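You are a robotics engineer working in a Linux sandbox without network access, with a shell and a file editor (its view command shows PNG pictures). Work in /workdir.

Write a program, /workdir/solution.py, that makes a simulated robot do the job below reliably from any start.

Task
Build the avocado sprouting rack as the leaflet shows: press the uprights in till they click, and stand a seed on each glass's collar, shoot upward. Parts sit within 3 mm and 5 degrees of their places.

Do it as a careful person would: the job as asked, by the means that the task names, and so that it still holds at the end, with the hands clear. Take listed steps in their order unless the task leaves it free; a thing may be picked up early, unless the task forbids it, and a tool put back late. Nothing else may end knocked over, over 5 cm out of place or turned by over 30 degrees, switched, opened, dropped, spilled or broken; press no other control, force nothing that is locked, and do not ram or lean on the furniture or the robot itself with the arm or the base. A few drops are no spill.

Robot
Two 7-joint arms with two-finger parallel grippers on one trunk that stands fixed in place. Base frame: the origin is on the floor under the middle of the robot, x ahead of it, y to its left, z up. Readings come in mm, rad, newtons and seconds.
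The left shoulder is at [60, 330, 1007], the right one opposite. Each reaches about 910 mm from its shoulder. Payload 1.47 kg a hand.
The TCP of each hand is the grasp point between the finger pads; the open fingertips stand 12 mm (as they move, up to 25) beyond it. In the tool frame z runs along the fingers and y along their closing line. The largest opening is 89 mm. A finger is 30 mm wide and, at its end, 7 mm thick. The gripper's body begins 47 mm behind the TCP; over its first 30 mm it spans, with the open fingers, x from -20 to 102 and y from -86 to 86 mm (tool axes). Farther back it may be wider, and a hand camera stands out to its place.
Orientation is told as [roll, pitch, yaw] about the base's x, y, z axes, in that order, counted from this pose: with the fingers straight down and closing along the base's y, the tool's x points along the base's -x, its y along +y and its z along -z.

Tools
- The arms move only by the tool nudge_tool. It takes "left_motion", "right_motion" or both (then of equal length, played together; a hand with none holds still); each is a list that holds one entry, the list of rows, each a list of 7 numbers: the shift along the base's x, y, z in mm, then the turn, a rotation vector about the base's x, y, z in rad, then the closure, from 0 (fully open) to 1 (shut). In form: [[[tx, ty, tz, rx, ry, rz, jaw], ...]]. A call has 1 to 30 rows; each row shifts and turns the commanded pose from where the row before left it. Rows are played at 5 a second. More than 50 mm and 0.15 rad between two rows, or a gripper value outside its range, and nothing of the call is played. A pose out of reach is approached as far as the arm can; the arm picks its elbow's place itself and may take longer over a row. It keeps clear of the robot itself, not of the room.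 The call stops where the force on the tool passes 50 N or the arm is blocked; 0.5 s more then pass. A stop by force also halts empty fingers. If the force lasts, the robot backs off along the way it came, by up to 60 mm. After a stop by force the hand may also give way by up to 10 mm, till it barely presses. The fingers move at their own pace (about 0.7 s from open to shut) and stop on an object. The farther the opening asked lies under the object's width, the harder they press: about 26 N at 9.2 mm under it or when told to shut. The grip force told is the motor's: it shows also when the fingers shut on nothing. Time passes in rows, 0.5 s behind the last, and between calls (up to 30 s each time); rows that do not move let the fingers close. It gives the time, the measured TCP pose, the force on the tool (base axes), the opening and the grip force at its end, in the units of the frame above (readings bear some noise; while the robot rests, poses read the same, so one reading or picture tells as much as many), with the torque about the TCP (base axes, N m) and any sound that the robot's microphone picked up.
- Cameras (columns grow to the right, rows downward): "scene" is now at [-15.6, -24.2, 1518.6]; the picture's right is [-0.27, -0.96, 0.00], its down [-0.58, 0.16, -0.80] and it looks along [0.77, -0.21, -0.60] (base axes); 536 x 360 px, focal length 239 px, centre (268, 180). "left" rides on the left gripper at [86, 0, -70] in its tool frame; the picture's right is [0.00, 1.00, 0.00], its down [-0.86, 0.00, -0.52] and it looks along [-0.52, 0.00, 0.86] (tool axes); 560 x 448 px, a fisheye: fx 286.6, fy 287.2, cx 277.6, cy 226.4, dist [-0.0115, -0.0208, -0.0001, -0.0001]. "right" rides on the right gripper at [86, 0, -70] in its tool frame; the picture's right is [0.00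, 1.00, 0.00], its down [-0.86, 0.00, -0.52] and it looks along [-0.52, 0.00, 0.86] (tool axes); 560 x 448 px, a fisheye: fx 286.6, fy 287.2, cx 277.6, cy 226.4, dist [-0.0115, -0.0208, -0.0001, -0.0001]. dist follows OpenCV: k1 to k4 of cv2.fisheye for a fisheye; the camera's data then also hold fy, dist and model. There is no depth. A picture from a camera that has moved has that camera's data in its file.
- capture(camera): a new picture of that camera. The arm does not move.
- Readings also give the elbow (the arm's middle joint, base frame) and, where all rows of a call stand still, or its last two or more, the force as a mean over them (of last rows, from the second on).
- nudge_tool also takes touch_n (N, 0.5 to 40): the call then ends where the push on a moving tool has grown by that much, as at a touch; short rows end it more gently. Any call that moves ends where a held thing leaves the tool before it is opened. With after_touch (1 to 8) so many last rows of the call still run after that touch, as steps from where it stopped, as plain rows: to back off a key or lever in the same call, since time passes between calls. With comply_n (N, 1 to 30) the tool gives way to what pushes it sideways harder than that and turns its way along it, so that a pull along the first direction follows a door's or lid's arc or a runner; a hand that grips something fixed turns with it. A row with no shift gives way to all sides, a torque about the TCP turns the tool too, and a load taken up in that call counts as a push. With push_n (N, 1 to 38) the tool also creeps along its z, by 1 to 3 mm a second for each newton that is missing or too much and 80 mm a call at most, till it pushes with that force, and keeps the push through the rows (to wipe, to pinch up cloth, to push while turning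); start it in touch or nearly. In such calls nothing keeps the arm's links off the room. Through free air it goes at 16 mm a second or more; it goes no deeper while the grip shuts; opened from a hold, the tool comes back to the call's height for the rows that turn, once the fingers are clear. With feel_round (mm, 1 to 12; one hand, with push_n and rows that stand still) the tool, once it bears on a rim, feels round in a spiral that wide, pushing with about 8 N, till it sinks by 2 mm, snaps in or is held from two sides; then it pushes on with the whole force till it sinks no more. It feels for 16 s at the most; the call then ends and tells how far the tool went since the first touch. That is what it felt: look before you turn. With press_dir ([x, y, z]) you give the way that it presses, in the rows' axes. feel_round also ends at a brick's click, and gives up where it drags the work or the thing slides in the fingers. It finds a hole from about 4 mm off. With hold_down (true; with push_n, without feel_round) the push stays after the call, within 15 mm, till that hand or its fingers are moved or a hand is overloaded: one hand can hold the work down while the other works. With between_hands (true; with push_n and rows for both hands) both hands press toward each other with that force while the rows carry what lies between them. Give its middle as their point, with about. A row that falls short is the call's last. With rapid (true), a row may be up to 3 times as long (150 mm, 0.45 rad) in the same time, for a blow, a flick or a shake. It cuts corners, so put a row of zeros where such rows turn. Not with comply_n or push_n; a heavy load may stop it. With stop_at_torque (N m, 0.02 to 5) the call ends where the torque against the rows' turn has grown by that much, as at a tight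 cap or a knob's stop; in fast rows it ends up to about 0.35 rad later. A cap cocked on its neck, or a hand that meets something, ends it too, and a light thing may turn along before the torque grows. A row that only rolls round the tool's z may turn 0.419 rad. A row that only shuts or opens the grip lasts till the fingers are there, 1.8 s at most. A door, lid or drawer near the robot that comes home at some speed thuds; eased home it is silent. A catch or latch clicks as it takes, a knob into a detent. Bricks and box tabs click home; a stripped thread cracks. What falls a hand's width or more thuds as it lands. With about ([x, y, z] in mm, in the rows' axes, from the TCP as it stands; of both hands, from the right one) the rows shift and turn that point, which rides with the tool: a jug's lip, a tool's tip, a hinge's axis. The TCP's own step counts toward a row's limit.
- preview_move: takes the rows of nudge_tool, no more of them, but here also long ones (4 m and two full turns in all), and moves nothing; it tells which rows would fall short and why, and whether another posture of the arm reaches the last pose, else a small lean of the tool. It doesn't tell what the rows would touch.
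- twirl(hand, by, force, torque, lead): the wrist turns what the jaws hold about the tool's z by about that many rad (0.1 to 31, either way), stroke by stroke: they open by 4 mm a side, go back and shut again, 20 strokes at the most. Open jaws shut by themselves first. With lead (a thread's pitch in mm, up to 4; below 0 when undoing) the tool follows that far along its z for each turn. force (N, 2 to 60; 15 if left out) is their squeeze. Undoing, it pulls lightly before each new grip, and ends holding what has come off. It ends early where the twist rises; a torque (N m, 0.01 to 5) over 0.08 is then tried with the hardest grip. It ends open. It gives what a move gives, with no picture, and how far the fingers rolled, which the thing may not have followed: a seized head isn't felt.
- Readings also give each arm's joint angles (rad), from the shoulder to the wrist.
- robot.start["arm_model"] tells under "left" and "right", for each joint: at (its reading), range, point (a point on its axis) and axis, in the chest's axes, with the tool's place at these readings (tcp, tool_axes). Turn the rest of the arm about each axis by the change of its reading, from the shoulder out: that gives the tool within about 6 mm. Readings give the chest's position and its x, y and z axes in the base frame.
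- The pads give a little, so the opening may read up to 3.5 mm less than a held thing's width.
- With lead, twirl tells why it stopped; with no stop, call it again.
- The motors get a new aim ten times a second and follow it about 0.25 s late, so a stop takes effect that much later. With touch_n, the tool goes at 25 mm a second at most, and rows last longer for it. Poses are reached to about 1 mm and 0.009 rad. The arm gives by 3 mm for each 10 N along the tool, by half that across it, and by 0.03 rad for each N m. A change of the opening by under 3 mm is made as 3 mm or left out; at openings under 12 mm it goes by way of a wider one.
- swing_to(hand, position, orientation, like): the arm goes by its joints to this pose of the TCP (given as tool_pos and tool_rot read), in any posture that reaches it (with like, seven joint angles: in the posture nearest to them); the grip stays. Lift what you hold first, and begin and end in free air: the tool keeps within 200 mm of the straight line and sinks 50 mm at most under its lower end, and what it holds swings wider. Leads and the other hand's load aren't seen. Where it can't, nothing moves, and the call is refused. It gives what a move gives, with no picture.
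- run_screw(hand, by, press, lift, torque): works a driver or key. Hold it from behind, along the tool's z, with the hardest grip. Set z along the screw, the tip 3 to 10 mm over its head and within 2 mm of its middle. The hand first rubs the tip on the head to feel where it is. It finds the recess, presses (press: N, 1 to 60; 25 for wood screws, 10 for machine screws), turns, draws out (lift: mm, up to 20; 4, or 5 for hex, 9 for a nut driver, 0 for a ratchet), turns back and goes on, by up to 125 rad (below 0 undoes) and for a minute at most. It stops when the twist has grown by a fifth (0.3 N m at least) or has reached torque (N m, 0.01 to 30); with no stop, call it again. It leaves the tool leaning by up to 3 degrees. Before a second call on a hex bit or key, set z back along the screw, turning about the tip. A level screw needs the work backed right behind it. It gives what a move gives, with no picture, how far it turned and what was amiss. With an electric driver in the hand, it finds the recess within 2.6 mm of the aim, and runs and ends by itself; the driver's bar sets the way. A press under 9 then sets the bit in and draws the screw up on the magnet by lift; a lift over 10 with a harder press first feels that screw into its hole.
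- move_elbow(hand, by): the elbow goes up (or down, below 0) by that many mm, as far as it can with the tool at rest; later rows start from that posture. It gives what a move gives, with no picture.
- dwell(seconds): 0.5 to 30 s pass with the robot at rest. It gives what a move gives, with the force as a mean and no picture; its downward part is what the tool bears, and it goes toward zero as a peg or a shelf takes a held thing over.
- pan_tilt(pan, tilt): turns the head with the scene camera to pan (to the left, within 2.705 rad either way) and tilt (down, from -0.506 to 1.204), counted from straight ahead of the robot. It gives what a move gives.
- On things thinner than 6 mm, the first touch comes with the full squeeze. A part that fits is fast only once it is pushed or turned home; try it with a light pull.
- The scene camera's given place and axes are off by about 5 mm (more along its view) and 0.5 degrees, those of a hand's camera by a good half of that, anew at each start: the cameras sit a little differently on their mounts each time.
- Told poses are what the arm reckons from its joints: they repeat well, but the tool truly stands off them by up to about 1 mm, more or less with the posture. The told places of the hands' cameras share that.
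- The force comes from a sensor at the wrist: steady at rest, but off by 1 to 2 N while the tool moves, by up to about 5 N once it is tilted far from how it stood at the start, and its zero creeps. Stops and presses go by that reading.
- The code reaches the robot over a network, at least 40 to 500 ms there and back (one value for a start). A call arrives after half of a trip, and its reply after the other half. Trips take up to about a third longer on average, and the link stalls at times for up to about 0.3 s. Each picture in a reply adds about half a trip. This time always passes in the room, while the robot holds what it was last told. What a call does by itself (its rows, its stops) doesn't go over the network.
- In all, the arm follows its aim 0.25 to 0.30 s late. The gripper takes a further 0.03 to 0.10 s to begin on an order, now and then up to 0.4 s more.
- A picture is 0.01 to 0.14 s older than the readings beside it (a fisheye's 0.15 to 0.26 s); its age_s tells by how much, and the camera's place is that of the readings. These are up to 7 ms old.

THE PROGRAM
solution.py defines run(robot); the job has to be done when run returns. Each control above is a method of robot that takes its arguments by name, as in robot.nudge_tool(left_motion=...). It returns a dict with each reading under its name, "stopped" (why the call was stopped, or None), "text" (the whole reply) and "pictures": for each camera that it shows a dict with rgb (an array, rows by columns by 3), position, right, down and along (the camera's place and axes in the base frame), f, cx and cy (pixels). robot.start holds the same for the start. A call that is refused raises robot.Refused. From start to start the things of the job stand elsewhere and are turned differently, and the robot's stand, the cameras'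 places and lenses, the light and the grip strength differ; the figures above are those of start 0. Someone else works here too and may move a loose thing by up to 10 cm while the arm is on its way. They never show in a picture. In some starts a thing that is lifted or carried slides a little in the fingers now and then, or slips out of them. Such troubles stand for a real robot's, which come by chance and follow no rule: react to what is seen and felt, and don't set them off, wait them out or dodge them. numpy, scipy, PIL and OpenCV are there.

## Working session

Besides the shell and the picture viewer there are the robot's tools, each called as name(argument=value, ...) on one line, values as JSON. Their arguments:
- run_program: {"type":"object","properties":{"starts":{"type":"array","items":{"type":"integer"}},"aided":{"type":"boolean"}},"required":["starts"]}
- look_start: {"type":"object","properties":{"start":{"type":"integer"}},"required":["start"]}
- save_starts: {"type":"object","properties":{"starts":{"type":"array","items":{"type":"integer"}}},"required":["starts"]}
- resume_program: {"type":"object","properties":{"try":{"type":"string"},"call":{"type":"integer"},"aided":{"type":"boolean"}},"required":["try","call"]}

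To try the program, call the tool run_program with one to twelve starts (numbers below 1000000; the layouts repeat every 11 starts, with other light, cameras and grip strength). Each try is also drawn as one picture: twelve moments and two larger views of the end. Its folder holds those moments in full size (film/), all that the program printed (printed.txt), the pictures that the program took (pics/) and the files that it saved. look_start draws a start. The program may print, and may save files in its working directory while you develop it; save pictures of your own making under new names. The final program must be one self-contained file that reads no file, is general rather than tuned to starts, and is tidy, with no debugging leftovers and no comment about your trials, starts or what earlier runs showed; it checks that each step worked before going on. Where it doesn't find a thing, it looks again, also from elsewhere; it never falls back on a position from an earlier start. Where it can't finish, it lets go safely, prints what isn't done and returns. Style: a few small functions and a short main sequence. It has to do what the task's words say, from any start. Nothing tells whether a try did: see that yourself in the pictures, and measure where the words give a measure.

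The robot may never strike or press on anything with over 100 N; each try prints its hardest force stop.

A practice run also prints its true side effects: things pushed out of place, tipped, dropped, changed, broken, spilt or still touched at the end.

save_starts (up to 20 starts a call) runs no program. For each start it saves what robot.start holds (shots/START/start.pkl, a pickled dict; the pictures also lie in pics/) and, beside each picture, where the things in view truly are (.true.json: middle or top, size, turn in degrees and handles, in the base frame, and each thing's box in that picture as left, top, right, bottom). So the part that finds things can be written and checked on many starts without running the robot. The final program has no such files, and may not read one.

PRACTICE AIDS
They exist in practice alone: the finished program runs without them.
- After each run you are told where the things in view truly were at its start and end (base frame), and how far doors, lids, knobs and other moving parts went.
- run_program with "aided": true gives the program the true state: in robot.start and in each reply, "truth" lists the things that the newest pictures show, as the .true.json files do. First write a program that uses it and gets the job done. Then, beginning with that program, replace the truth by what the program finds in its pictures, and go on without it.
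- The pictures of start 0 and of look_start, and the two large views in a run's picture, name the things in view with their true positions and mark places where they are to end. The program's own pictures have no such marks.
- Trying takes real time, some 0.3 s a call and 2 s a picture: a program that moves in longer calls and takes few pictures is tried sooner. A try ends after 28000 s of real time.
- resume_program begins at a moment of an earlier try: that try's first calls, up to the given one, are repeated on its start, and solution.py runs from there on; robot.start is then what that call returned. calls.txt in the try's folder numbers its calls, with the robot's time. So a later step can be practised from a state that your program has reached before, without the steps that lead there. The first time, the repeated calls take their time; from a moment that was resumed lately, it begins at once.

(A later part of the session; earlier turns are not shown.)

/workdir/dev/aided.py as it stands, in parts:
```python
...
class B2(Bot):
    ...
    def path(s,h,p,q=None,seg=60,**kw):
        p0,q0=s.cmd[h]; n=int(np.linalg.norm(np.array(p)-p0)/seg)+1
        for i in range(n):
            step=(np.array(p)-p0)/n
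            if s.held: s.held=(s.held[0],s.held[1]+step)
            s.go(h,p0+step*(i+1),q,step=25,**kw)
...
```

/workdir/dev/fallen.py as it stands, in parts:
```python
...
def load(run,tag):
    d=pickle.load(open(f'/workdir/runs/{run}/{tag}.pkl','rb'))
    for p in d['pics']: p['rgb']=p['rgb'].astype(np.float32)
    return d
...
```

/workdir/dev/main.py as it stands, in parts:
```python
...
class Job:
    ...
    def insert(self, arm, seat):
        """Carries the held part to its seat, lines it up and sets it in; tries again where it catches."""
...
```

```bash
cd /workdir; sed -n 700,1100p dev/main.py; cat dev/hooks.py; cat dev/mk.sh dev/mkt.sh dev/lg.sh dev/ed.py
```

```text
        others = self.loose[part] + [self.base @ seat for kind, seat in self.built if kind is part]
        found, lost_at = [], self.base if self.last_pose is None else self.last_pose
        for x, y in ((inv(self.base) @ lost_at)[:2, 3], *PLACES):
            centre = carry(self.base, (x, y, 0))
            arm = self.arms[int(centre[1] < 0)]
            pics = [self.view(arm, x + dx, y + dy) for dx, dy in GLANCES]
            for score, pose in search_fallen(pics, part, centre, others, lost_at):
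                found.append((score - 0.05 * sum(apart(pose, old) < 8 for old in self.tried), pose, pics))
            found.sort(key=lambda f: -f[0])
            if found and found[0][0] > 0.42:
                break
        if not found or found[0][0] < 0.3:
            raise Unfinished(f'one {part.name} cannot be found')
        self.tried.append(found[0][1])
        return found[0][1:]

    def standing(self, part, pose, pics):
        """The part's level pose if it stands on the table, else None."""
        turn = 0 if part.round else 2
        guesses = [level((*pose[:2, 3], self.base[2, 3] + rest), yaw_of(pose)) for rest in (0, part.rest)]
        seen, share = best_fit(pics, part.fallen, guesses, (4, 4, 0.03, 0.05, 0.05, 0.01 + turn))
        as_found = fit(pics, part.fallen, pose, [0.01] * 6, [2])[1]
        return levelled(seen) if abs(pose[2, 3] - seen[2, 3]) < 8 and share > as_found - 0.1 else None

    def sight_rack(self, pic, part, seat, bodies):
        """The base's pose as told by the part that `part` sits on, or None where that isn't seen."""
        index = min((i for i, (p, _) in enumerate(self.built) if p is part.on), key=lambda i: apart(self.built[i][1], seat))
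        under = self.built[index][1]
        bodies = bodies + [p.body(self.base @ s) for p, s in self.built if p.on is part.on]
        slack = (3, 3, 0.1, 0.01, 0.01, 0.01) if part.on.round else (3, 3, 0.5, 0.1, 0.1, 0.7)
        pose, share = fit([{**pic, 'blockers': pic['blockers'] + bodies}], part.on.in_rack, self.base @ under, slack)
        return pose @ inv(under) if share > 0.5 else None

    # -- choosing a grip

    def choices(self, arm, poses, grip, opening, obstacles, lift, spare=20, twist=110):
        """(cost, pose) for each of a part's poses in which the arm can reach it with the given grip, the best first."""
        points, options = np.vstack([*fingers(opening), UNDERSIDE]), []
        for pose in poses:
            tool = pose @ grip
            askew, roll, clearance = arm.askew(tool), abs(tool[2, 1]), carry(tool, UNDERSIDE)[:, 2].min() - self.base[2, 3]
            if askew < twist and roll < 0.5 and clearance > 2 and arm.reaches(tool, spare) and arm.reaches(up(lift) @ tool, spare):
                squeeze = max(14 - min(clearance, room(carry(tool, points), obstacles)), 0)
                options.append((0.1 * askew + 30 * roll + 0.5 * squeeze ** 2, pose))
        return sorted(options, key=lambda option: option[0])

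    def plan(self, part, seat):
        """Chooses the loose part, the arm, and the hand's lean and headings for picking it up and for setting it in."""
        plans, goal, rise = [], self.base @ seat, part.entry + 30
        for (index, pose), arm, lean in product(enumerate(self.loose[part]), self.arms, range(part.lean, 46, 2)):
            grip, obstacles, lift = grip_on(part, lean), self.obstacles(but=pose), goal[2, 3] - pose[2, 3] + rise
            takes = self.choices(arm, pose @ part.turns(), grip, part.width + 18, obstacles, lift)
            puts = takes and self.choices(arm, goal @ part.turns(), grip, part.width + 10, obstacles, rise, 35)
            if puts:
                cost = lean + takes[0][0] + puts[0][0] + 0.02 * abs(pose[1, 3] - arm.shoulder[1])
                plans.append((cost, index, arm, grip, takes[0][1], inv(self.base) @ puts[0][1]))
        return min(plans, key=lambda plan: plan[0])[1:] if plans else None

    def free_spots(self, part, turn, yaws):
        """Poses in which the part, turned by `turn` and then by one of `yaws`, can be set down with room round it."""
        obstacles = self.obstacles()
        poses = [self.base @ level(spot, yaw) @ part.laid(turn) for spot in SPOTS for yaw in yaws]
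        return [pose for pose in poses
                if cdist(part.body(pose)[:, :2], obstacles[obstacles[:, 2] > part.lowest(pose) + 3, :2]).min() > 12]

    def plan_rescue(self, part, pose, sideways):
        """Chooses the arm, the grip and the spot for standing a part up or, at a cost, for laying it down better."""
        square = yaw_of(part.seats[0]) + np.array([-30, -15, 0, 15, 30, 150, 165, 180, 195, 210])
        goals = [(0, self.free_spots(part, up(0), range(0, 360, 20) if part.round else square))]
        if tilt_of(pose) > 45:
            goals += [(60, self.free_spots(part, frame(turn=(0, 90, 0)) @ inv(sideways), (20, 40, 140, 160)))]
        plans, obstacles = [], self.obstacles()
        for arm, lean, ahead in product(self.arms, range(-130, 131, 5), (14, 10, 6, 2, -2)):
            grip = sideways @ grip_on(part, lean, ahead)

            def best(poses, opening):
                swept = carry(grip, np.vstack([UNDERSIDE, *fingers(part.width), *fingers(opening - 8), *fingers(opening)]))
                for cost, p in self.choices(arm, poses, grip, opening, obstacles, 40, spare=10, twist=180):
                    if carry(p, swept)[:, 2].min() > part.lowest(p) + 1.5 and room(carry(p, swept), obstacles) > 2.5:
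                        return [(cost, p)]
                return []

            for take in best(pose @ part.turns(), part.width + 18):
                for extra, spots in goals:
                    for put in best(spots, part.width + 10):
                        cost = take[0] + put[0] + extra + 0.1 * abs(lean - 20 - tilt_of(pose) / 2) - ahead + 0.03 * put[1][0, 3]
                        plans.append((cost, arm, grip, take[1], put[1]))
        if not plans:
            raise Unfinished(f'a fallen {part.name} is out of reach')
        return min(plans, key=lambda plan: plan[0])[1:]

    # -- handling a part

    def pick(self, arm, part, pose, grip):
        """Looks at the part from just above it and again with the fingers round it; takes it and returns where it stood."""
        slack = (4, 4, 0.03, 0.05, 0.05, 0.01 if part.round else 2)
        seen, share = fit([arm.look()], part.outlines, pose, slack)
        if share < 0.5 or apart(seen, pose) > 8:
            raise Trouble(f'the {part.name} is not where it was seen')
        pose = levelled(seen)
        arm.move(up(part.top - part.low + 4) @ pose @ grip)
        if arm.lower((pose @ grip)[2, 3], 5, 5) and arm.tool[2, 3] > (pose @ grip)[2, 3] + 3:
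            raise Trouble(f'the fingers met something on their way down to the {part.name}')
        seen, share = fit([arm.look()], part.outlines, pose, slack)
        if share < 0.4 or apart(seen, pose) > 3:
            raise Trouble(f'the {part.name} is not between the fingers')
        arm.take(part, levelled(seen))
        return levelled(seen)

    def measure(self, arm, seat):
        """Finds from new pictures where the rack is and how the held part lies; returns whether the rack was seen."""
        part, pivot = arm.part, up(arm.part.hold)
        watcher = self.post_watcher(arm, seat) if part is UPRIGHT else None
        pics, held = [arm.look()], part.body(arm.tool @ inv(arm.grip))
        base = self.sight_rack(pics[0], part, seat, [held])
        if base is None:
            return False
        if watcher:
            side = watcher.look()
            other = self.sight_rack(side, part, seat, [held, *arm.finger_bodies(), carry(arm.tool, HOUSING)])
            if other is not None:
                side['blockers'] += [*arm.finger_bodies(), carry(arm.tool, HOUSING)]
                pics.append(shifted(side, base @ inv(other)))
        self.base = level((*base[:2, 3], self.base[2, 3]), yaw_of(base))
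        if part is not SEED:
            outlines, taken = moved(part.in_hand, inv(pivot)), arm.tool @ inv(arm.taken) @ pivot
            fits = [fit(pics, outlines, taken @ slide, (3, 0.4, 3, 0.3, 4, 0.4), (6, 4, 3, 2, 2)) for slide in SLIDES]
            seen, share = max(fits, key=lambda f: f[1] + 0.04 * (f is fits[0]))
            if share > 0.45:
                arm.grip = pivot @ inv(seen) @ arm.tool
        return True

    def post_watcher(self, arm, seat):
        """Puts the other hand where its camera sees the held upright and its slot from the side."""
        watcher = self.other(arm)
        place = level((self.base @ seat)[:3, 3], yaw_of(self.base) - 90 - 68 * watcher.sign)
        self.travel(watcher, place @ frame((-165, 0, 105)) @ hand(45), opening=FULL_OPENING)
        return watcher

    def set_in(self, arm, home):
        """Lowers the held part till it touches, hopping round on a rim; returns whether it ends in its seat."""
        part = arm.part
        for hop in HOPS if part.snug else HOPS[:1]:
            if hop.any():
                aside = home @ inv(arm.grip) @ frame(hop) @ arm.grip
                arm.move(up(arm.tool[2, 3] + 5 - aside[2, 3]) @ aside, pace=3)
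            touched = arm.lower(home[2, 3] - 9, 2, 4 if part.round else 6)
            arm.check_held()
            if not touched or arm.tool[2, 3] < home[2, 3] + part.short:
                return touched
        return False

    def insert(self, arm, seat):
        """Carries the held part to its seat, lines it up and sets it in; tries again where it catches."""
        part = arm.part
        for dx, dy in NUDGES:
            self.travel(arm, arm.within_reach(self.base @ frame((0, part.stage, part.entry + 30)) @ seat @ arm.grip))
            if not self.measure(arm, seat):
                self.find_rack(self.view(arm, 40 * arm.sign, 60))
                continue
            home = self.base @ frame((dx, dy, 0)) @ seat @ arm.grip
            if not arm.reaches(home, 5):
                break
            self.travel(arm, up(part.entry + 5) @ home)
            if self.set_in(arm, home):
                return True
            arm.move(up(part.entry + 20) @ home, pace=15)
        return False

    def put_back(self, arm, pose):
        """Sets the held part down where it stood or, if the way there is barred, on what lies below."""
        with suppress(Trouble):
            self.travel(arm, arm.within_reach(up(25) @ pose @ arm.grip))
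        arm.lower((pose @ arm.grip)[2, 3] - 10, 2, 4)

    def press(self, arm, seat):
        """Presses on the upright with the shut fingertips till it clicks, steering against the arm's sideways give."""
        top = self.base @ seat @ up(UPRIGHT.top)
        tool = next(t for t in (top @ hand(lean) @ frame((15, 0, -tip(0))) for lean in range(8, 60, 2)) if arm.reaches(up(30) @ t))
        arm.move(up(25) @ tool)
        arm.set_fingers(0)
        arm.move(up(5) @ tool, pace=8)
        start, idle, clicks, sent = arm.tool[:3, 3], arm.force, self.clicks(), np.zeros(3)
        for depth in range(7, 45, 3):
            give, force = arm.tool[:3, 3] - start - sent, arm.force - idle
            if self.clicks() > clicks or force[2] > 30:
                break
            drift = (give[:2] - 0.3 * force[:2]) / max(give[2], 4) * (give[2] + 3)
            arm.shift(np.r_[-drift, -depth] - sent, 2)
            sent = np.r_[-drift, -depth]
        arm.shift(-sent + (0, 0, 25), 10)

    def clicks(self):
        return sum(arm.clicks for arm in self.arms)

    def click_in(self, arm, seat, clicks):
        """Presses the upright till more than `clicks` clicks have been heard."""
        for _ in range(3):
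            if self.clicks() == clicks:
                self.press(arm, seat)
        if self.clicks() == clicks:
            raise Unfinished('an upright does not click')

    def check_seated(self, arm, part, seat):
        """Looks at the part that was set in, if need be again from above."""
        goal, outlines = self.base @ seat @ up(part.hold), moved(part.in_rack, up(-part.hold))
        guesses, slack = [goal], (3, 3, 3, 1.5, 1.5, 0.01 if part.round else 1)
        if part is SEED:
            guesses, slack = [goal @ frame(turn=turn) for turn in grid(*[(-10, 0, 10)] * 2, [0])], (3, 3, 0.7, 6, 6, 0.01)
        for look in (arm.look, lambda: self.view(arm, seat[0, 3], 60)):
            seen, share = best_fit([look()], outlines, guesses, slack)
            if share > 0.5 and apart(seen, goal) < 3.5 and abs(seen[2, 3] - goal[2, 3]) < 5 and tilt_of(seen) < 5:
                return
        raise Trouble(f'the {part.name} does not sit in its place')

    def fit_part(self, part):
        """Fetches one loose part and sets it into the open seat that is farthest from where the parts lie."""
        self.open[part].sort(key=lambda seat: apart(self.base @ seat, self.loose[part][0]))
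        plan = self.plan(part, self.open[part][-1])
        if plan is None:
            return self.stand_up(part, self.loose[part].pop())
        index, arm, grip, pose, goal = plan
        self.park(self.other(arm))
        self.travel(arm, up(part.top - part.low + 10) @ pose @ grip, opening=part.width + 18)
        self.last_pose = self.loose[part].pop(index)
        clicks, done = self.clicks(), False
        try:
            pose = self.pick(arm, part, pose, grip)
            done = self.insert(arm, goal)
        finally:
            if arm.holds() and not done:
                self.put_back(arm, pose)
            self.release(arm, part)
        if not done:
            raise Trouble(f'the {part.name} does not go into its place')
        if part is UPRIGHT:
            self.click_in(arm, goal, clicks)
        else:
            self.check_seated(arm, part, goal)
        self.built.append((part, self.open[part].pop()))

    def release(self, arm, part):
        if arm.part:
            self.last_pose = arm.tool @ inv(arm.grip)
        arm.let_go(part)

    def stand_up(self, part, pose):
        """Takes a part as it lies and sets it down on a free spot, on its foot where one move allows that."""
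        sideways = level(yaw=90 if part is UPRIGHT else 0)
        held = replace(part, width=56, hold=45) if part is UPRIGHT else part
        arm, grip, pose, spot = self.plan_rescue(held, pose, sideways)
        self.park(self.other(arm))
        try:
            self.swoop(arm, up(40) @ pose @ grip, opening=held.width + 18)
            pics, middle = [arm.look()], frame(carry(pose, (0, 0, part.top / 2)))
            seen, _ = fit(pics, moved(part.fallen, inv(middle) @ pose), middle, (2, 2, 0.05, 0.05, 0.05, 2))
            pose = seen @ inv(middle) @ pose
            if filled(pics, part, pose) < 0.6:
                raise Trouble(f'the {part.name} is not where it was seen')
            arm.move(up(40) @ pose @ grip)
            arm.lower((pose @ grip)[2, 3], 3, 4)
            arm.take(held, pose)
            self.swoop(arm, up(15) @ spot @ arm.grip)
            arm.check_held()
        finally:
            if arm.holds():
                arm.lower((spot @ arm.grip)[2, 3] - 8, 2, 3)
            self.release(arm, held)
            self.rise(arm)
        if tilt_of(spot) < 1:
            self.loose[part].append(spot)

    def retrieve(self, part):
        """Seeks a missing part; one that stands counts as loose again, any other is stood up to be sought anew."""
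        pose, pics = self.seek(part)
        for arm in self.arms:
            self.park(arm)
        level_pose = self.standing(part, pose, pics)
        if level_pose is None:
            self.stand_up(part, pose)
        else:
            self.loose[part].append(level_pose)

    def build(self, part):
        """Fills all seats of one kind of part."""
        for _ in range(len(part.seats) + 16):
            try:
                if len(self.loose[part]) < len(self.open[part]):
                    self.retrieve(part)
                else:
                    self.fit_part(part)
            except Trouble as trouble:
                print(f'Trying again: {trouble}.')
                for arm in self.arms:
                    self.park(arm)
            if not self.open[part]:
                return
        raise Unfinished(f'one {part.name} could not be put in place')


def run(robot):
    job = Job(robot)
    try:
        for arm in job.arms:
            arm.swing(arm.home)
        job.find_base()
        for arm in job.arms:
            job.find_rack(arm.calibrate(job.view(arm, 40 * arm.sign, 20)))
        job.survey()
        for part in STEPS:
            job.build(part)
        print('The rack is built.')
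    except (Trouble, Unfinished, robot.Refused) as trouble:
        left = ', '.join(f'{len(seats)} x {part.name}' for part, seats in job.open.items() if seats)
        print(f'Not done: {left} ({trouble}).')
    for arm in job.arms:
        with suppress(Trouble):
            job.park(arm)


# ======== practice logging (not part of the final program) ========
import time as _time, pickle as _pk, sys as _sys, traceback as _tb
np.set_printoptions(suppress=True, linewidth=200, precision=1)
_NAMES = {'base': 'rack base', 'rail': 'rack rail', 'upright': 'rack upright', 'glass': 'sprouting glass', 'collar': 'seed collar', 'seed': 'sprouted seed'}
class _Spy:
    def __init__(s, robot):
        s._r = robot; s.start = robot.start; s.Refused = robot.Refused; s.n = 0; s.t = 0; s.truth = robot.start.get('truth') or []
        s.f = open('log.txt', 'w'); s.fits = []
    def w(s, *a): s.f.write(' '.join(str(x) for x in a) + '\n'); s.f.flush()
    def __getattr__(s, name):
        f = getattr(s._r, name)
        def call(**kw):
            try: r = f(**kw)
            except s.Refused as x: s.w('REFUSED', name, x, kw if name == 'swing_to' else ''); raise
            s.n += 1; s.t = r.get('t', s.t)
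            if r.get('truth') is not None: s.truth = r['truth']
            for p in (r.get('pictures') or {}).values(): p['call'] = s.n; p['cam'] = kw.get('camera')
            extra = [l[:200] for l in r['text'].split('\n') if not l.startswith(('stops so', 't:', 'left_', 'right_', 'chest', 'head', 'left joints', 'right joints'))]
            if name == 'nudge_tool':
                h = 'left' if 'left_motion' in kw else 'right'; rows = np.array(kw[h + '_motion'][0])
                s.w(f'  .{s.n} {s.t} {h[0]} n{len(rows)} d{rows[:, :3].sum(0)} {"touch" if "touch_n" in kw else ""} -> {r[h + "_tool_pos"]} F{r[h + "_ft_force"]} w{r[h + "_gripper_width"]} j{r[h + "_joint angles"]}', extra or '')
            elif name != 'capture': s.w(f'  .{s.n} {name}', r.get(kw.get('hand', '') + '_joint angles', ''), extra or '')
            return r
        return call
    def true(s, part, pose):
        c = carry(pose, (0, 0, part.top / 2)); T = [t for t in s.truth if t['name'] == _NAMES[part.name]]
        if not T: return ''
        t = min(T, key=lambda t: np.linalg.norm(t['centre'] - c))
        tilt = np.degrees(np.arccos(min(1, pose[2, 2])))
        return f"err {c - t['centre']} tilt {tilt:.1f}/{t['tilt']} true {t['centre']} yaw {t['yaw']}"
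def _d(T): return f"{T[:3, 3]} {Rotation.from_matrix(T[:3, :3]).as_rotvec(degrees=True)}"
def _lean(T): return round(np.degrees(np.arctan2(-T[2, 0] * -1, -T[2, 2])))
_run, _fit = run, fit
def run(robot):
    spy = _Spy(robot); last = {}
    def fit2(pics, outlines, guess, slack, *a):
        r = _fit(pics, outlines, guess, slack, *a); who = _sys._getframe(1).f_code.co_name; last['share'] = r[1]; last['pose'] = r[0]
        if who == '<genexpr>': return r
        if who == '<listcomp>': who = _sys._getframe(2).f_code.co_name
        if who == 'measure': last['best'] = max(last['best'], r[1])
        if who == 'sight_rack': last['rack'] = r[1]
        if who == 'measure': last['n'] += 1
        if who not in ('search', 'search_fallen') and (who != 'measure' or last['n'] == 1):
            spy.fits.append(dict(who=who, pics=[{k: v for k, v in p.items() if k != 'rgb'} for p in pics], outlines=[tuple(o) for o in outlines], guess=guess, slack=slack, args=a, result=r, truth=spy.truth, part=last.get('part')))
            spy.w(f'    fit#{len(spy.fits) - 1} {who} pics {[p["call"] for p in pics]} share {r[1]:.2f} moved {_d(inv(guess) @ r[0])}')
        return r
    globals()['fit'] = fit2
    globals()['print'] = lambda *a: (spy.w('PRINT', *a), _sys.stdout.write(f'[{spy.n}] ' + ' '.join(map(str, a)) + '\n'))
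    def wrap(cls, name, after):
        f = getattr(cls, name)
        def g(self, *a, **k):
            if name == 'fit_part': last['part'] = a[0].name; spy.w(f'=== {a[0].name} call {spy.n}')
            if name == 'measure': last['grip'] = a[0].taken; last['best'] = 0; last['n'] = 0
            r = f(self, *a, **k); after(self, r, *a, **k); return r
        setattr(cls, name, g)
    wrap(Job, 'fit_part', lambda *a: None)
    wrap(Job, 'find_rack', lambda j, r, pic: spy.w('BEARINGS', _d(j.base), spy.true(BASE, j.base)))
    wrap(Job, 'survey', lambda j, r: [spy.w('SURVEY', p.name, [x[:3, 3] for x in j.loose[p]]) for p in STEPS])
    wrap(Job, 'plan', lambda j, r, part, seat: r and spy.w('PLAN', r[1].side, 'lean', _lean(r[2]), 'take', r[3][:3, 3], round(yaw_of(r[3])), 'put', round(yaw_of(j.base @ r[4]))))
    wrap(Job, 'pick', lambda j, r, arm, part, *a: spy.w('PICK', part.name, spy.true(part, r)))
    def measured(j, r, arm, seat, *a):
        part = arm.part; under = min((s for p, s in j.built if p is part.on), key=lambda s: apart(s, seat))
        spy.w('MEASURE', part.name, f"{last['best']:.2f}", spy.true(part, arm.tool @ inv(arm.grip)).split('true')[0], '| slid', _d(up(-part.hold) @ last['grip'] @ inv(arm.grip) @ up(part.hold)), '| rack', f"{last['rack']:.2f}", spy.true(part.on, j.base @ under).split('tilt')[0])
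    def lowered(j, r, height, *a):
        if j.part or _sys._getframe(2).f_code.co_name == 'stand_up': spy.w('LOWER', r, f'{j.tool[2, 3] - height - 9:.1f}', j.force, j.part and spy.true(j.part, j.tool @ inv(j.grip)))
    wrap(Arm, 'lower', lowered)
    wrap(Job, 'measure', measured)
    wrap(Job, 'check_seated', lambda j, r, arm, part, seat: spy.w('SEATED', part.name, f'{last["share"]:.2f}', _d(inv(j.base @ seat @ up(part.hold)) @ last['pose']), spy.true(part, j.base @ seat)))
    _bf = best_fit
    def bf(pics, outlines, guesses, slack):
        r = _bf(pics, outlines, guesses, slack); last['pose'], last['share'] = r; who = _sys._getframe(1).f_code.co_name
        if who == 'check_seated':
            spy.fits.append(dict(who=who, pics=[{k: v for k, v in p.items() if k != 'rgb'} for p in pics], outlines=[tuple(o) for o in outlines], guess=guesses[len(guesses) // 2], slack=slack, args=(), result=r, truth=spy.truth, part=last.get('part')))
            spy.w(f'    fit#{len(spy.fits) - 1} {who} pics {[p["call"] for p in pics]} share {r[1]:.2f} moved {_d(inv(guesses[len(guesses) // 2]) @ r[0])}')
        return r
    globals()['best_fit'] = bf
    def sought(j, r, part):
        spy.w('SOUGHT', part.name, 'call', spy.n, 'cpu', round(_time.process_time()), spy.true(part, r[0]))
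        _pk.dump(dict(part=part.name, pose=r[0], pics=[{**p, 'rgb': p['rgb'].astype(np.uint8)} for p in r[1]], truth=spy.truth, base=j.base, loose={p.name: j.loose[p] for p in STEPS}, built=[(p.name, s) for p, s in j.built]), open(f'seek{spy.n}.pkl', 'wb'))
    wrap(Job, 'seek', sought)
    _sf = search_fallen
    def sf(pics, part, *a):
        r = sorted(_sf(pics, part, *a), key=lambda f: -f[0]); spy.w('MATCHES', ' '.join(f'{s:.2f}{carry(p, (0, 0, part.top / 2)).round()}t{tilt_of(p):.0f}' for s, p in r[:3])); return r
    globals()['search_fallen'] = sf
    wrap(Job, 'standing', lambda j, r, *a: spy.w('STANDING', r is not None))
    wrap(Job, 'plan_rescue', lambda j, r, part, *a: spy.w('RESCUE', r[0].side, 'L', _lean(r[1]), 'take lean', _lean(r[2] @ r[1]), 'askew', round(r[0].askew(r[2] @ r[1])), 'put', r[3][:3, 3], 'tilt', round(tilt_of(r[3])), 'askew', round(r[0].askew(r[3] @ r[1])), 'cpu', round(_time.process_time())))
    wrap(Job, 'stand_up', lambda j, r, part, pose: None)
    wrap(Job, 'click_in', lambda j, r, arm, seat, c: spy.w('CLICKED', spy.true(UPRIGHT, j.base @ seat)))
    _look = Arm.look
    def look(a): p = _look(a); p.update(tool=a.tool, opening=a.opening, grip=a.taken); return p
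    Arm.look = look
    try: globals().get('_test', _run)(spy)
    except Exception: spy.w(_tb.format_exc()); _sys.stdout.write(_tb.format_exc()[-600:])
    _pk.dump(spy.fits, open('fits.pkl', 'wb'))
#!/bin/bash
cd /workdir; cat dev/main.py dev/hooks.py > solution.py; python3 -c "import ast;ast.parse(open('solution.py').read())"
#!/bin/bash
cd /workdir; cat dev/main.py dev/hooks.py dev/tip.py > solution.py; echo "$1" >> solution.py; python3 -c "import ast;ast.parse(open('solution.py').read())"
#!/bin/bash
for d in /workdir/runs/$1*; do echo "## $d"; grep -vE "^  \.|^    fit" $d/log.txt | cut -c1-${2:-190}; done
class Ed:
    def __init__(s,f='/workdir/dev/main.py'): s.f=f; s.s=open(f).read()
    def rep(s,a,b):
        assert s.s.count(a)==1,(s.s.count(a),a); s.s=s.s.replace(a,b)
    def between(s,a,b,new):
        i=s.s.index(a); j=s.s.index(b,i); s.s=s.s[:i]+new+s.s[j:]
    def save(s): open(s.f,'w').write(s.s)
```

```bash
cd /workdir; ls runs | tail -50 | tr '\n' ' '; cat > dev/shares.py <<'E'
import glob,re,sys,collections,pickle
import numpy as np
D=collections.defaultdict(list)
for d in sorted(glob.glob('runs/*')):
    if int(d[5:8])<int(sys.argv[1]): continue
    try: F=pickle.load(open(d+'/fits.pkl','rb'))
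    except Exception as e: continue
    prev=None
    for i,f in enumerate(F):
        if f['who']=='pick':
            k=2 if prev==i-1 else 1
            D[(f['part'],k)].append((round(float(f['result'][1]),2),d[5:],i))
            prev=i if k==1 else None
for k in sorted(D,key=str):
    v=sorted(D[k]); print(k,len(v),'med',v[len(v)//2][0],v[:6])
E
python3 dev/shares.py 19
```

```text
015_start13 015_start14 015_start15 015_start16 015_start17 015_start18 015_start19 015_start20 016_start11 017_start1 018_start1 019_start2 019_start3 019_start4 019_start5 020_start5 021_start6 021_start7 021_start8 021_start9 022_start0 022_start10 022_start6 022_start7 023_start11 023_start12 023_start13 024_start21 024_start22 024_start23 024_start24 026_start11 027_start12 028_start13 028_start14 029_start25 029_start26 029_start27 029_start28 029_start29 029_start30 029_start31 029_start32 029_start33 029_start34 029_start35 029_start36 030_start32 031_start32 032_start32 ('collar', 1) 92 med 0.88 [(0.04, '029_start30', 40), (0.27, '019_start2', 128), (0.28, '019_start2', 130), (0.33, '019_start2', 132), (0.68, '022_start0', 47), (0.74, '022_start0', 42)]
('collar', 2) 90 med 0.77 [(0.3, '019_start2', 129), (0.3, '019_start2', 131), (0.52, '022_start0', 48), (0.66, '019_start4', 89), (0.66, '021_start6', 51), (0.67, '022_start0', 53)]
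('glass', 1) 94 med 0.92 [(0.78, '021_start9', 32), (0.78, '029_start34', 30), (0.79, '021_start8', 32), (0.79, '029_start25', 61), (0.8, '022_start0', 32), (0.8, '029_start28', 30)]
('glass', 2) 94 med 0.95 [(0.47, '029_start32', 26), (0.53, '019_start4', 49), (0.68, '019_start4', 57), (0.74, '019_start4', 65), (0.77, '029_start30', 26), (0.82, '029_start32', 16)]
('rail', 1) 29 med 0.97 [(0.05, '019_start5', 40), (0.14, '029_start36', 10), (0.55, '029_start27', 10), (0.88, '028_start13', 59), (0.89, '022_start0', 12), (0.91, '021_start8', 12)]
('rail', 2) 27 med 0.95 [(0.53, '029_start27', 11), (0.68, '028_start13', 60), (0.73, '022_start0', 13), (0.83, '029_start27', 46), (0.84, '029_start34', 11), (0.87, '021_start6', 16)]
('seed', 1) 57 med 0.97 [(0.01, '029_start35', 71), (0.05, '029_start26', 85), (0.87, '022_start0', 62), (0.9, '029_start26', 79), (0.92, '019_start3', 120), (0.92, '019_start4', 112)]
('seed', 2) 55 med 0.76 [(0.47, '029_start26', 80), (0.55, '019_start3', 121), (0.56, '029_start26', 108), (0.57, '019_start4', 121), (0.6, '019_start3', 129), (0.62, '021_start7', 73)]
('upright', 1) 55 med 0.84 [(0.43, '022_start6', 14), (0.44, '022_start6', 6), (0.46, '022_start6', 8), (0.48, '022_start6', 4), (0.66, '028_start13', 44), (0.69, '029_start26', 20)]
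('upright', 2) 53 med 0.72 [(0.43, '022_start6', 7), (0.45, '022_start6', 5), (0.56, '019_start4', 3), (0.58, '029_start26', 21), (0.59, '019_start5', 3), (0.61, '029_start31', 1)]
(None, 1) 14 med 0.9 [(0.81, '028_start13', 0), (0.83, '026_start11', 0), (0.84, '027_start12', 0), (0.84, '028_start14', 0), (0.85, '026_start11', 6), (0.86, '027_start12', 3)]
(None, 2) 14 med 0.77 [(0.62, '026_start11', 23), (0.62, '028_start13', 1), (0.66, '026_start11', 13), (0.68, '026_start11', 4), (0.71, '027_start12', 1), (0.73, '026_start11', 1)]
```

```bash
cd /workdir; grep -vE "^  \." runs/029_start26/log.txt | cut -c1-200 | sed -n 1,70p
```

```text
BEARINGS [698.4 -76.8 752.8] [ 0.   0.  90.1] err [ 0.4  1.2 -1.2] tilt 0.0/0 true [698.0, -78.0, 764.0] yaw -90.0
BEARINGS [698.2 -75.9 753.9] [ 0.   0.  90.3] err [ 0.2  2.1 -0.1] tilt 0.0/0 true [698.0, -78.0, 764.0] yaw -90.0
SURVEY upright [array([595.4, 234.4, 759.9]), array([594.8, 170.7, 759.9])]
SURVEY rail [array([588.3, -76.8, 753.9])]
SURVEY glass [array([771.7, 163. , 753.9]), array([771.4, 242.5, 753.9]), array([691.5, 242.7, 753.9]), array([692.4, 162.4, 753.9])]
SURVEY collar [array([ 591. , -396.9,  753.9]), array([ 590.1, -312.2,  753.9]), array([ 672.9, -396.3,  753.9]), array([ 672.2, -311.6,  753.9])]
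SURVEY seed [array([ 746.4, -381.1,  753.9]), array([ 746. , -311.1,  753.9]), array([ 814.2, -380.6,  753.9]), array([ 814.1, -310.9,  753.9])]
=== upright call 22
PLAN right lean 12 take [594.8 170.7 759.9] 2 put 0
    fit#0 pick pics [26] share 0.83 moved [-0.6 -1.  -0. ] [ 0.   0.  -0.6]
    fit#1 pick pics [29] share 0.69 moved [-0.5 -1.  -0. ] [0.  0.  0.8]
PICK upright err [-0.3 -0.3 -0.6] tilt 0.0/0 true [594.0, 169.0, 801.0] yaw -89.0
    fit#2 sight_rack pics [33] share 0.96 moved [-1.  -0.2  0.8] [-0.  -0.1 -0.1]
    fit#3 sight_rack pics [34] share 0.94 moved [-2.3 -0.9 -0.4] [-0.  -0.  -0.1]
    fit#4 measure pics [33, 34] share 0.76 moved [0.9 0.4 2.4] [ 0.1 -0.3  0. ]
MEASURE upright 0.82 err [-0.2  0.2  1.7] tilt 0.2/0  | slid [1.  0.3 2.2] [ 0.  -0.2  0. ] | rack 0.94 err [ 0.4  1.1 -0.1] 
LOWER True 13.1 [-0.6 -0.4 -0.1] err [0.  0.2 1.5] tilt 0.2/0 true [700.0, -228.0, 814.0] yaw -90.0
LOWER True 12.6 [-0.2 -0.5 -0.1] err [ 0.  -0.1  2. ] tilt 0.2/0 true [699.0, -228.0, 813.0] yaw -91.0
LOWER True 14.2 [-1.1 -0.5  0.4] err [0.4 0.1 1.6] tilt 0.3/0 true [699.0, -226.0, 815.0] yaw -91.0
LOWER True 11.4 [-1.  -0.9 -2.5] err [-0.2 -0.3  1.8] tilt 0.1/0 true [699.0, -228.0, 812.0] yaw -91.0
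LOWER True 13.9 [-0.6  0.   1.1] err [ 0.  -0.2  1.3] tilt 0.1/0 true [700.0, -226.0, 815.0] yaw -91.0
LOWER True 12.9 [-1.4 -0.2  0. ] err [ 0.6 -0.   1.3] tilt 0.1/0 true [699.0, -228.0, 814.0] yaw -91.0
LOWER True 13.2 [-0.9 -0.1 -0.3] err [-0.1 -0.5  1.6] tilt 0.4/1 true [700.0, -227.0, 814.0] yaw -90.0
    fit#5 sight_rack pics [52] share 0.97 moved [0.1 0.4 0.9] [-0.  -0.1 -0.2]
    fit#6 sight_rack pics [53] share 0.95 moved [-1.6 -0.2 -0.4] [-0.  -0.  -0.1]
    fit#7 measure pics [52, 53] share 0.79 moved [0.7 0.4 2.3] [ 0.1 -0.4  0. ]
MEASURE upright 0.87 err [0.5 0.  2.2] tilt 0.1/0  | slid [0.8 0.3 2.2] [ 0.1 -0.1 -0. ] | rack 0.95 err [-0.   1.2 -0.1] 
LOWER True 14.0 [-0.5 -0.1 -0.4] err [-0.2 -0.5  1.4] tilt 0.1/0 true [699.0, -226.0, 815.0] yaw -91.0
LOWER True 13.9 [-0.7 -0.2 -0.5] err [-0.  -0.3  1.3] tilt 0.1/0 true [698.0, -226.0, 815.0] yaw -91.0
LOWER True 13.9 [-0.7 -0.3  0. ] err [ 0.3 -0.7  2.3] tilt 0.5/0 true [698.0, -225.0, 814.0] yaw -91.0
LOWER True 12.6 [-0.4  0.1 -0.2] err [0.6 0.  2. ] tilt 0.1/0 true [698.0, -228.0, 813.0] yaw -91.0
LOWER True 13.7 [-0.1  0.1 -0.4] err [-0.  -0.1  1.1] tilt 0.1/0 true [699.0, -226.0, 815.0] yaw -91.0
LOWER True 12.7 [-0.8 -0.7  0.3] err [0.1 0.  2.1] tilt 0.1/0 true [699.0, -228.0, 813.0] yaw -91.0
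LOWER True 13.2 [-0.7 -0.4 -0.6] err [ 0.4 -0.6  1.6] tilt 0.1/0 true [699.0, -227.0, 814.0] yaw -91.0
    fit#8 sight_rack pics [71] share 0.97 moved [-0.1 -0.3  0.7] [-0.  -0.2  0. ]
    fit#9 sight_rack pics [72] share 0.95 moved [-1.7 -0.4 -0.4] [-0.  -0.   0.1]
    fit#10 measure pics [71, 72] share 0.78 moved [0.9 0.4 2.5] [ 0.1 -0.3  0.1]
MEASURE upright 0.87 err [-0.   0.1  1. ] tilt 1.0/0  | slid [0.9 0.3 2. ] [0.  0.6 0.1] | rack 0.95 err [ 0.3  1.1 -0.1] 
LOWER True 13.9 [-0.5  0.   0.2] err [ 0.  -0.1  1.3] tilt 0.2/1 true [699.0, -226.0, 815.0] yaw -91.0
LOWER True 13.8 [-0.6  0.1 -0.3] err [-0.4 -0.5  1.2] tilt 0.2/1 true [698.0, -225.0, 815.0] yaw -91.0
LOWER True 13.9 [-0.9 -0.3 -0.5] err [-0.2  0.   1.3] tilt 0.3/1 true [699.0, -225.0, 815.0] yaw -91.0
LOWER True 13.8 [-0.7  0.1  0. ] err [ 0.1 -0.4  1.1] tilt 0.5/1 true [698.0, -226.0, 815.0] yaw -91.0
LOWER True 13.7 [-0.7  0.3  0.4] err [ 0.5 -0.7  1.1] tilt 0.3/1 true [699.0, -224.0, 815.0] yaw -91.0
LOWER True 13.6 [-0.8  0.   0.6] err [-0.2 -0.6  1. ] tilt 0.3/0 true [700.0, -226.0, 815.0] yaw -91.0
LOWER True 13.7 [-0.7 -0.2  0.1] err [-0.3 -0.1  1.1] tilt 0.3/0 true [700.0, -226.0, 815.0] yaw -91.0
    fit#11 sight_rack pics [90] share 0.96 moved [-0.1 -0.1  0.5] [-0.  -0.1 -0. ]
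    fit#12 sight_rack pics [91] share 0.94 moved [-1.6 -0.1 -0.5] [-0.  -0.   0.1]
    fit#13 measure pics [90, 91] share 0.83 moved [0.9 0.3 2.7] [ 0.1  0.1 -0. ]
MEASURE upright 0.90 err [-0.1 -0.4  1.5] tilt 0.4/0  | slid [0.9 0.2 2.3] [-0.   0.2 -0. ] | rack 0.94 err [ 0.4  1.  -0.1] 
LOWER True 12.1 [-1.1 -0.7 -0.1] err [-0.1 -0.3  1.5] tilt 0.4/0 true [699.0, -228.0, 813.0] yaw -91.0
LOWER True 12.5 [-2.  -0.2  0.5] err [-0.  -0.1  1.9] tilt 0.3/0 true [698.0, -228.0, 813.0] yaw -91.0
LOWER True 13.1 [-0.7 -0.4 -0.3] err [-0.   0.2  1.5] tilt 0.4/0 true [698.0, -228.0, 814.0] yaw -91.0
LOWER True 12.5 [-1.1 -0.1 -0.3] err [-0.1 -0.3  1.9] tilt 0.3/0 true [698.0, -228.0, 813.0] yaw -91.0
LOWER True 13.8 [-0.4 -0.3 -0.2] err [ 0.  -0.2  2.2] tilt 0.1/0 true [700.0, -226.0, 814.0] yaw -91.0
LOWER True 12.9 [-0.8 -0.3 -0.6] err [ 0.5 -0.5  1.3] tilt 0.2/0 true [698.0, -228.0, 814.0] yaw -91.0
LOWER True 13.7 [-0.8 -0.5  0. ] err [-0.1 -0.6  2.1] tilt 0.4/0 true [700.0, -227.0, 814.0] yaw -91.0
    fit#14 sight_rack pics [109] share 0.96 moved [0.3 0.6 1. ] [-0.  -0.2 -0.2]
    fit#15 sight_rack pics [110] share 0.95 moved [-1.3  0.5 -0.4] [-0.  -0.  -0.1]
    fit#16 measure pics [109, 110] share 0.84 moved [0.9 0.4 2.5] [0.1 0.1 0. ]
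MEASURE upright 0.87 err [0.5 0.2 1.9] tilt 0.5/0  | slid [0.9 0.4 2.5] [0.1 0.1 0. ] | rack 0.95 err [ 0.7  1.3 -0.1] 
LOWER True 12.7 [-0.3 -0.1 -0.1] err [ 0.3 -0.   2.1] tilt 0.2/0 true [697.0, -228.0, 813.0] yaw -91.0
LOWER True 13.1 [ 0.1 -1.   0.9] err [-0.2 -0.6  1.5] tilt 0.1/0 true [697.0, -227.0, 814.0] yaw -91.0
LOWER True 14.0 [-0.4 -0.2  0.3] err [-0.4  0.1  1.4] tilt 0.1/0 true [697.0, -226.0, 815.0] yaw -91.0
LOWER True 11.9 [-0.2 -0.3 -0.5] err [0.5 0.1 2.3] tilt 0.0/0 true [696.0, -228.0, 812.0] yaw -91.0
LOWER True 14.1 [-0.2 -0.1  0.2] err [-0.2  0.1  1.5] tilt 0.1/0 true [698.0, -226.0, 815.0] yaw -91.0
LOWER True 13.1 [-1.3 -0.6  0.3] err [ 0.2 -0.4  2.5] tilt 0.5/1 true [697.0, -227.0, 813.0] yaw -91.0
LOWER True 13.9 [-0.6 -0.4  0.2] err [ 0.4 -0.1  1.3] tilt 0.1/0 true [697.0, -226.0, 815.0] yaw -91.0
    fit#17 sight_rack pics [128] share 0.97 moved [-0.   1.   0.9] [-0.  -0.2 -0.2]
    fit#18 sight_rack pics [129] share 0.95 moved [-1.6  0.1 -0.5] [-0.  -0.  -0.1]
    fit#19 measure pics [128, 129] share 0.80 moved [0.9 0.4 2.8] [ 0.1  0.1 -0. ]
```

```bash
cd /workdir; cat > dev/yawchk.py <<'E'
import glob,re,sys,collections,pickle
import numpy as np
sys.path.insert(0,'dev')
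from main import *
np.set_printoptions(suppress=True,precision=1,linewidth=200)
for d in sorted(glob.glob('runs/*')):
    if int(d[5:8])<21: continue
    try: F=pickle.load(open(d+'/fits.pkl','rb'))
    except Exception as e: continue
    L=open(d+'/log.txt').read().split('\n')
    last=None; out=[]
    for i,f in enumerate(F):
        if f['who']=='measure' and f['part']==sys.argv[1]:
            g=f['pics'][0].get('grip')
            if g is None or (last is not None and np.allclose(g,last)): continue
            last=g
            k=next(j for j,l in enumerate(L) if l.startswith(f'    fit#{i} '))
            n=0
            for l in L[k:]:
                if l.startswith('LOWER'): n+=1
                if l.startswith(('===','CLICK','SEATED')): break
            out.append(f"y {g[1,3]:+.1f} yaw {np.degrees(np.arcsin(g[0,1])):+.1f} n{n}")
    if out: print(d[5:],' | '.join(out))
E
python3 dev/yawchk.py upright
```

```text
021_start6 y +0.8 yaw -0.7 n5 | y -0.8 yaw +0.3 n1
021_start7 y +0.0 yaw +0.0 n2 | y +0.6 yaw -0.5 n2
021_start8 y -0.2 yaw -0.6 n1 | y +0.9 yaw -0.6 n2
021_start9 y +0.3 yaw +0.4 n1 | y -0.3 yaw -0.3 n2
022_start0 y -1.2 yaw +0.4 n2 | y +0.3 yaw -0.1 n1
022_start10 y -0.5 yaw +0.4 n1 | y +0.1 yaw +0.2 n1
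022_start6 y -0.1 yaw -0.2 n2
022_start7 y +0.9 yaw -0.3 n1 | y -0.3 yaw -0.0 n2
028_start13 y +0.8 yaw +1.0 n2 | y -0.2 yaw -0.3 n1
029_start25 y +0.9 yaw -0.1 n2 | y +1.3 yaw -1.5 n43 | y -0.8 yaw +0.4 n2
029_start26 y +0.6 yaw -1.1 n37 | y +0.5 yaw -0.9 n22
029_start27 y -0.8 yaw -0.0 n1 | y +0.0 yaw -0.3 n1
029_start28 y -0.1 yaw +0.4 n2 | y +0.1 yaw -0.8 n2
029_start29 y +0.7 yaw -0.7 n1 | y -0.3 yaw -0.6 n1
029_start30 y -0.0 yaw +0.2 n1 | y +0.1 yaw -0.6 n1
029_start31 y +0.8 yaw -1.0 n8 | y +0.2 yaw -0.2 n2
029_start32 y -0.8 yaw +0.1 n1 | y -0.5 yaw +0.2 n1
029_start33 y +0.4 yaw -0.4 n2 | y +0.6 yaw -1.1 n2
029_start34 y +0.3 yaw -0.3 n1 | y +0.3 yaw -0.3 n2
029_start35 y -0.3 yaw +0.0 n2 | y -0.1 yaw +0.3 n3
029_start36 y +0.6 yaw -0.6 n2 | y +0.1 yaw -0.3 n1
```

```bash
cd /workdir; cat dev/rp.py; grep -vE "^  \." runs/022_start6/log.txt | cut -c1-170 | sed -n 8,40p
```

```text
import sys, glob, pickle, json, importlib
sys.path.insert(0,'/workdir/dev')
from main import *
import main as M
from PIL import Image
np.set_printoptions(suppress=True,linewidth=200,precision=1)
NAMES = {'base': 'rack base', 'rail': 'rack rail', 'upright': 'rack upright', 'glass': 'sprouting glass', 'collar': 'seed collar', 'seed': 'sprouted seed'}
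def picfiles(run):
    calls=[int(l.split()[0]) for l in open(f'{run}/calls.txt') if l.strip().endswith('capture')]
    files=sorted([f for f in glob.glob(f'{run}/pics/*.png') if '/000_' not in f], key=lambda f:int(f.split('/')[-1].split('_')[0]))
    return dict(zip(calls[-len(files):],files))
class Run:
    def __init__(s,run):
        s.run=glob.glob(f'/workdir/runs/{run}*')[0]; s.files=picfiles(s.run); s.fits=pickle.load(open(s.run+'/fits.pkl','rb'))
    def pic(s,p): return {**p,'rgb':np.array(Image.open(s.files[p['call']]).convert('RGB')).astype(np.float32)}
    def pics(s,i): return [s.pic(p) for p in s.fits[i]['pics']]
def desc(T): return f"{T[:3,3]} {Rotation.from_matrix(T[:3,:3]).as_rotvec(degrees=True)}"
def draw(pic,outlines,pose,s=2,crop=None,extra=(),gain=1):
    im=cv2.resize(np.clip(255*(pic['rgb']/255)**(1/gain),0,255).astype(np.uint8),None,fx=s,fy=s,interpolation=cv2.INTER_CUBIC)
    def dot(a,c): cv2.circle(im,tuple(np.round((a+0.5)*s-0.5).astype(int)),0 if s<3 else 1,c,-1)
    if outlines:
        pts,out,rise=edge_points(outlines,pose,pic['position']); sh=in_view(pic,pts)
        off,peak,_=edge_offsets(pic,pts,out,rise,2)
        for a,v,o,p in zip(project(pic,pts),sh,off,peak):
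            dot(a,(80,80,255) if not v else (0,255,0) if abs(o)<1 and p>0.035 else (255,0,0))
    for P in extra:
        for a in project(pic,P): dot(a,(255,255,0))
    if crop is not None: im=im[crop[1]*s:crop[3]*s,crop[0]*s:crop[2]*s]
    return im[::-1,::-1]
def stack(ims,cols=1):
    w=max(i.shape[1] for i in ims);h=max(i.shape[0] for i in ims)
    W=np.zeros((h*((len(ims)+cols-1)//cols),w*cols,3),np.uint8)
    for k,i in enumerate(ims):
        if i.ndim==2: i=np.dstack([i]*3)
        W[(k//cols)*h:(k//cols)*h+i.shape[0],(k%cols)*w:(k%cols)*w+i.shape[1]]=i
    return W
def save(im,p='/workdir/pics/a.png'): Image.fromarray(np.ascontiguousarray(im)).save(p)
def plane(c,T,o,u,v,ur,vr,s=4,grid=10,gain=1):
    U=np.arange(ur[0],ur[1],1/s); V=np.arange(vr[0],vr[1],1/s)
    P=carry(T,np.array(o,float)+U[None,:,None]*np.array(u,float)+V[:,None,None]*np.array(v,float))
    im=np.clip(255*(colours(c,P)/255)**(1/gain),0,255).astype(np.uint8)
    if grid:
        for a in range(int(np.ceil(ur[0]/grid))*grid,int(ur[1]),grid):
            x=int(round((a-ur[0])*s)); im[::4,min(x,im.shape[1]-1)]=(255,0,0) if a==0 else (0,255,255)
            if a%(2*grid)==0: cv2.putText(im,str(a),(x+1,10),0,0.35,(255,255,0),1)
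        for a in range(int(np.ceil(vr[0]/grid))*grid,int(vr[1]),grid):
            y=int(round((a-vr[0])*s)); im[min(y,im.shape[0]-1),::4]=(255,0,0) if a==0 else (0,255,255)
            if a%(2*grid)==0: cv2.putText(im,str(a),(1,y-1),0,0.35,(255,255,0),1)
    return im
def OL(f): return [Outline(*o) for o in f['outlines']]
SURVEY collar [array([ 664.9, -313.3,  753.8]), array([ 664.2, -398.2,  753.8]), array([ 583. , -312.8,  753.8]), array([ 582.5, -397.7,  753.8])]
SURVEY seed [array([ 738.1, -383.8,  753.8]), array([ 738.5, -313.7,  753.8]), array([ 805.8, -384.2,  753.8]), array([ 806.5, -314.4,  753.8])]
=== upright seat [-150.    0.    8.] call 16
PLAN right lean 12 take [595.7 169.2 759.8] 0 put 0
    fit#2 pick pics [19] share 0.82 moved [-1.6  0.5 -0. ] [ 0.   0.  -0.6]
    fit#3 pick pics [22] share 0.71 moved [-0.3 -0.7 -0. ] [-0.  -0.   0.4]
PICK upright err [-1.1 -0.  -0.7] tilt 0.0/0 true [595.0, 169.0, 801.0] yaw -90.0
PRINT Looking again: the right arm was stopped in row 16 (right hand): the held thing left the tool; the commanded pose is now the measured one.
SURVEY upright [array([596.4, 232.5, 759.8]), array([573.3,  72.5, 759.8])]
=== upright seat [-150.    0.    8.] call 33
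PLAN right lean 10 take [573.3  72.5 759.8] -3 put 0
    fit#4 pick pics [36] share 0.48 moved [ 0.1 -0.3 -0. ] [-0.  -0.   1.8]
PRINT Looking again: the upright is not where it was seen.
SURVEY upright [array([596.3, 232.4, 759.8]), array([573. ,  72.2, 759.8])]
=== upright seat [-150.    0.    8.] call 45
PLAN right lean 10 take [573.   72.2 759.8] -2 put 0
    fit#5 pick pics [48] share 0.45 moved [0.1 1.4 0. ] [-0.  -0.  -1.2]
PRINT Looking again: the upright is not where it was seen.
SURVEY upright [array([596.5, 232.4, 759.8]), array([573.2,  72.2, 759.8])]
=== upright seat [-150.    0.    8.] call 57
PLAN right lean 10 take [573.2  72.2 759.8] -3 put 0
    fit#6 pick pics [60] share 0.44 moved [-0.   0.8 -0. ] [-0.  -0.   0.3]
PRINT Looking again: the upright is not where it was seen.
SURVEY upright [array([596.4, 232.3, 759.8]), array([573.1,  72.4, 759.8])]
=== upright seat [-150.    0.    8.] call 69
PLAN right lean 10 take [573.1  72.4 759.8] -2 put 0
    fit#7 pick pics [72] share 0.43 moved [0.3 1.4 0. ] [-0.  -0.  -0.9]
PRINT Looking again: the upright is not where it was seen.
SURVEY upright [array([596.4, 232.7, 759.8]), array([572.9,  71.9, 759.8])]
=== upright seat [-150.    0.    8.] call 81
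PLAN right lean 10 take [572.9  71.9 759.8] -1 put 0
    fit#8 pick pics [84] share 0.46 moved [0.5 2.  0. ] [-0.   0.  -2.4]
PRINT Looking again: the upright is not where it was seen.
```

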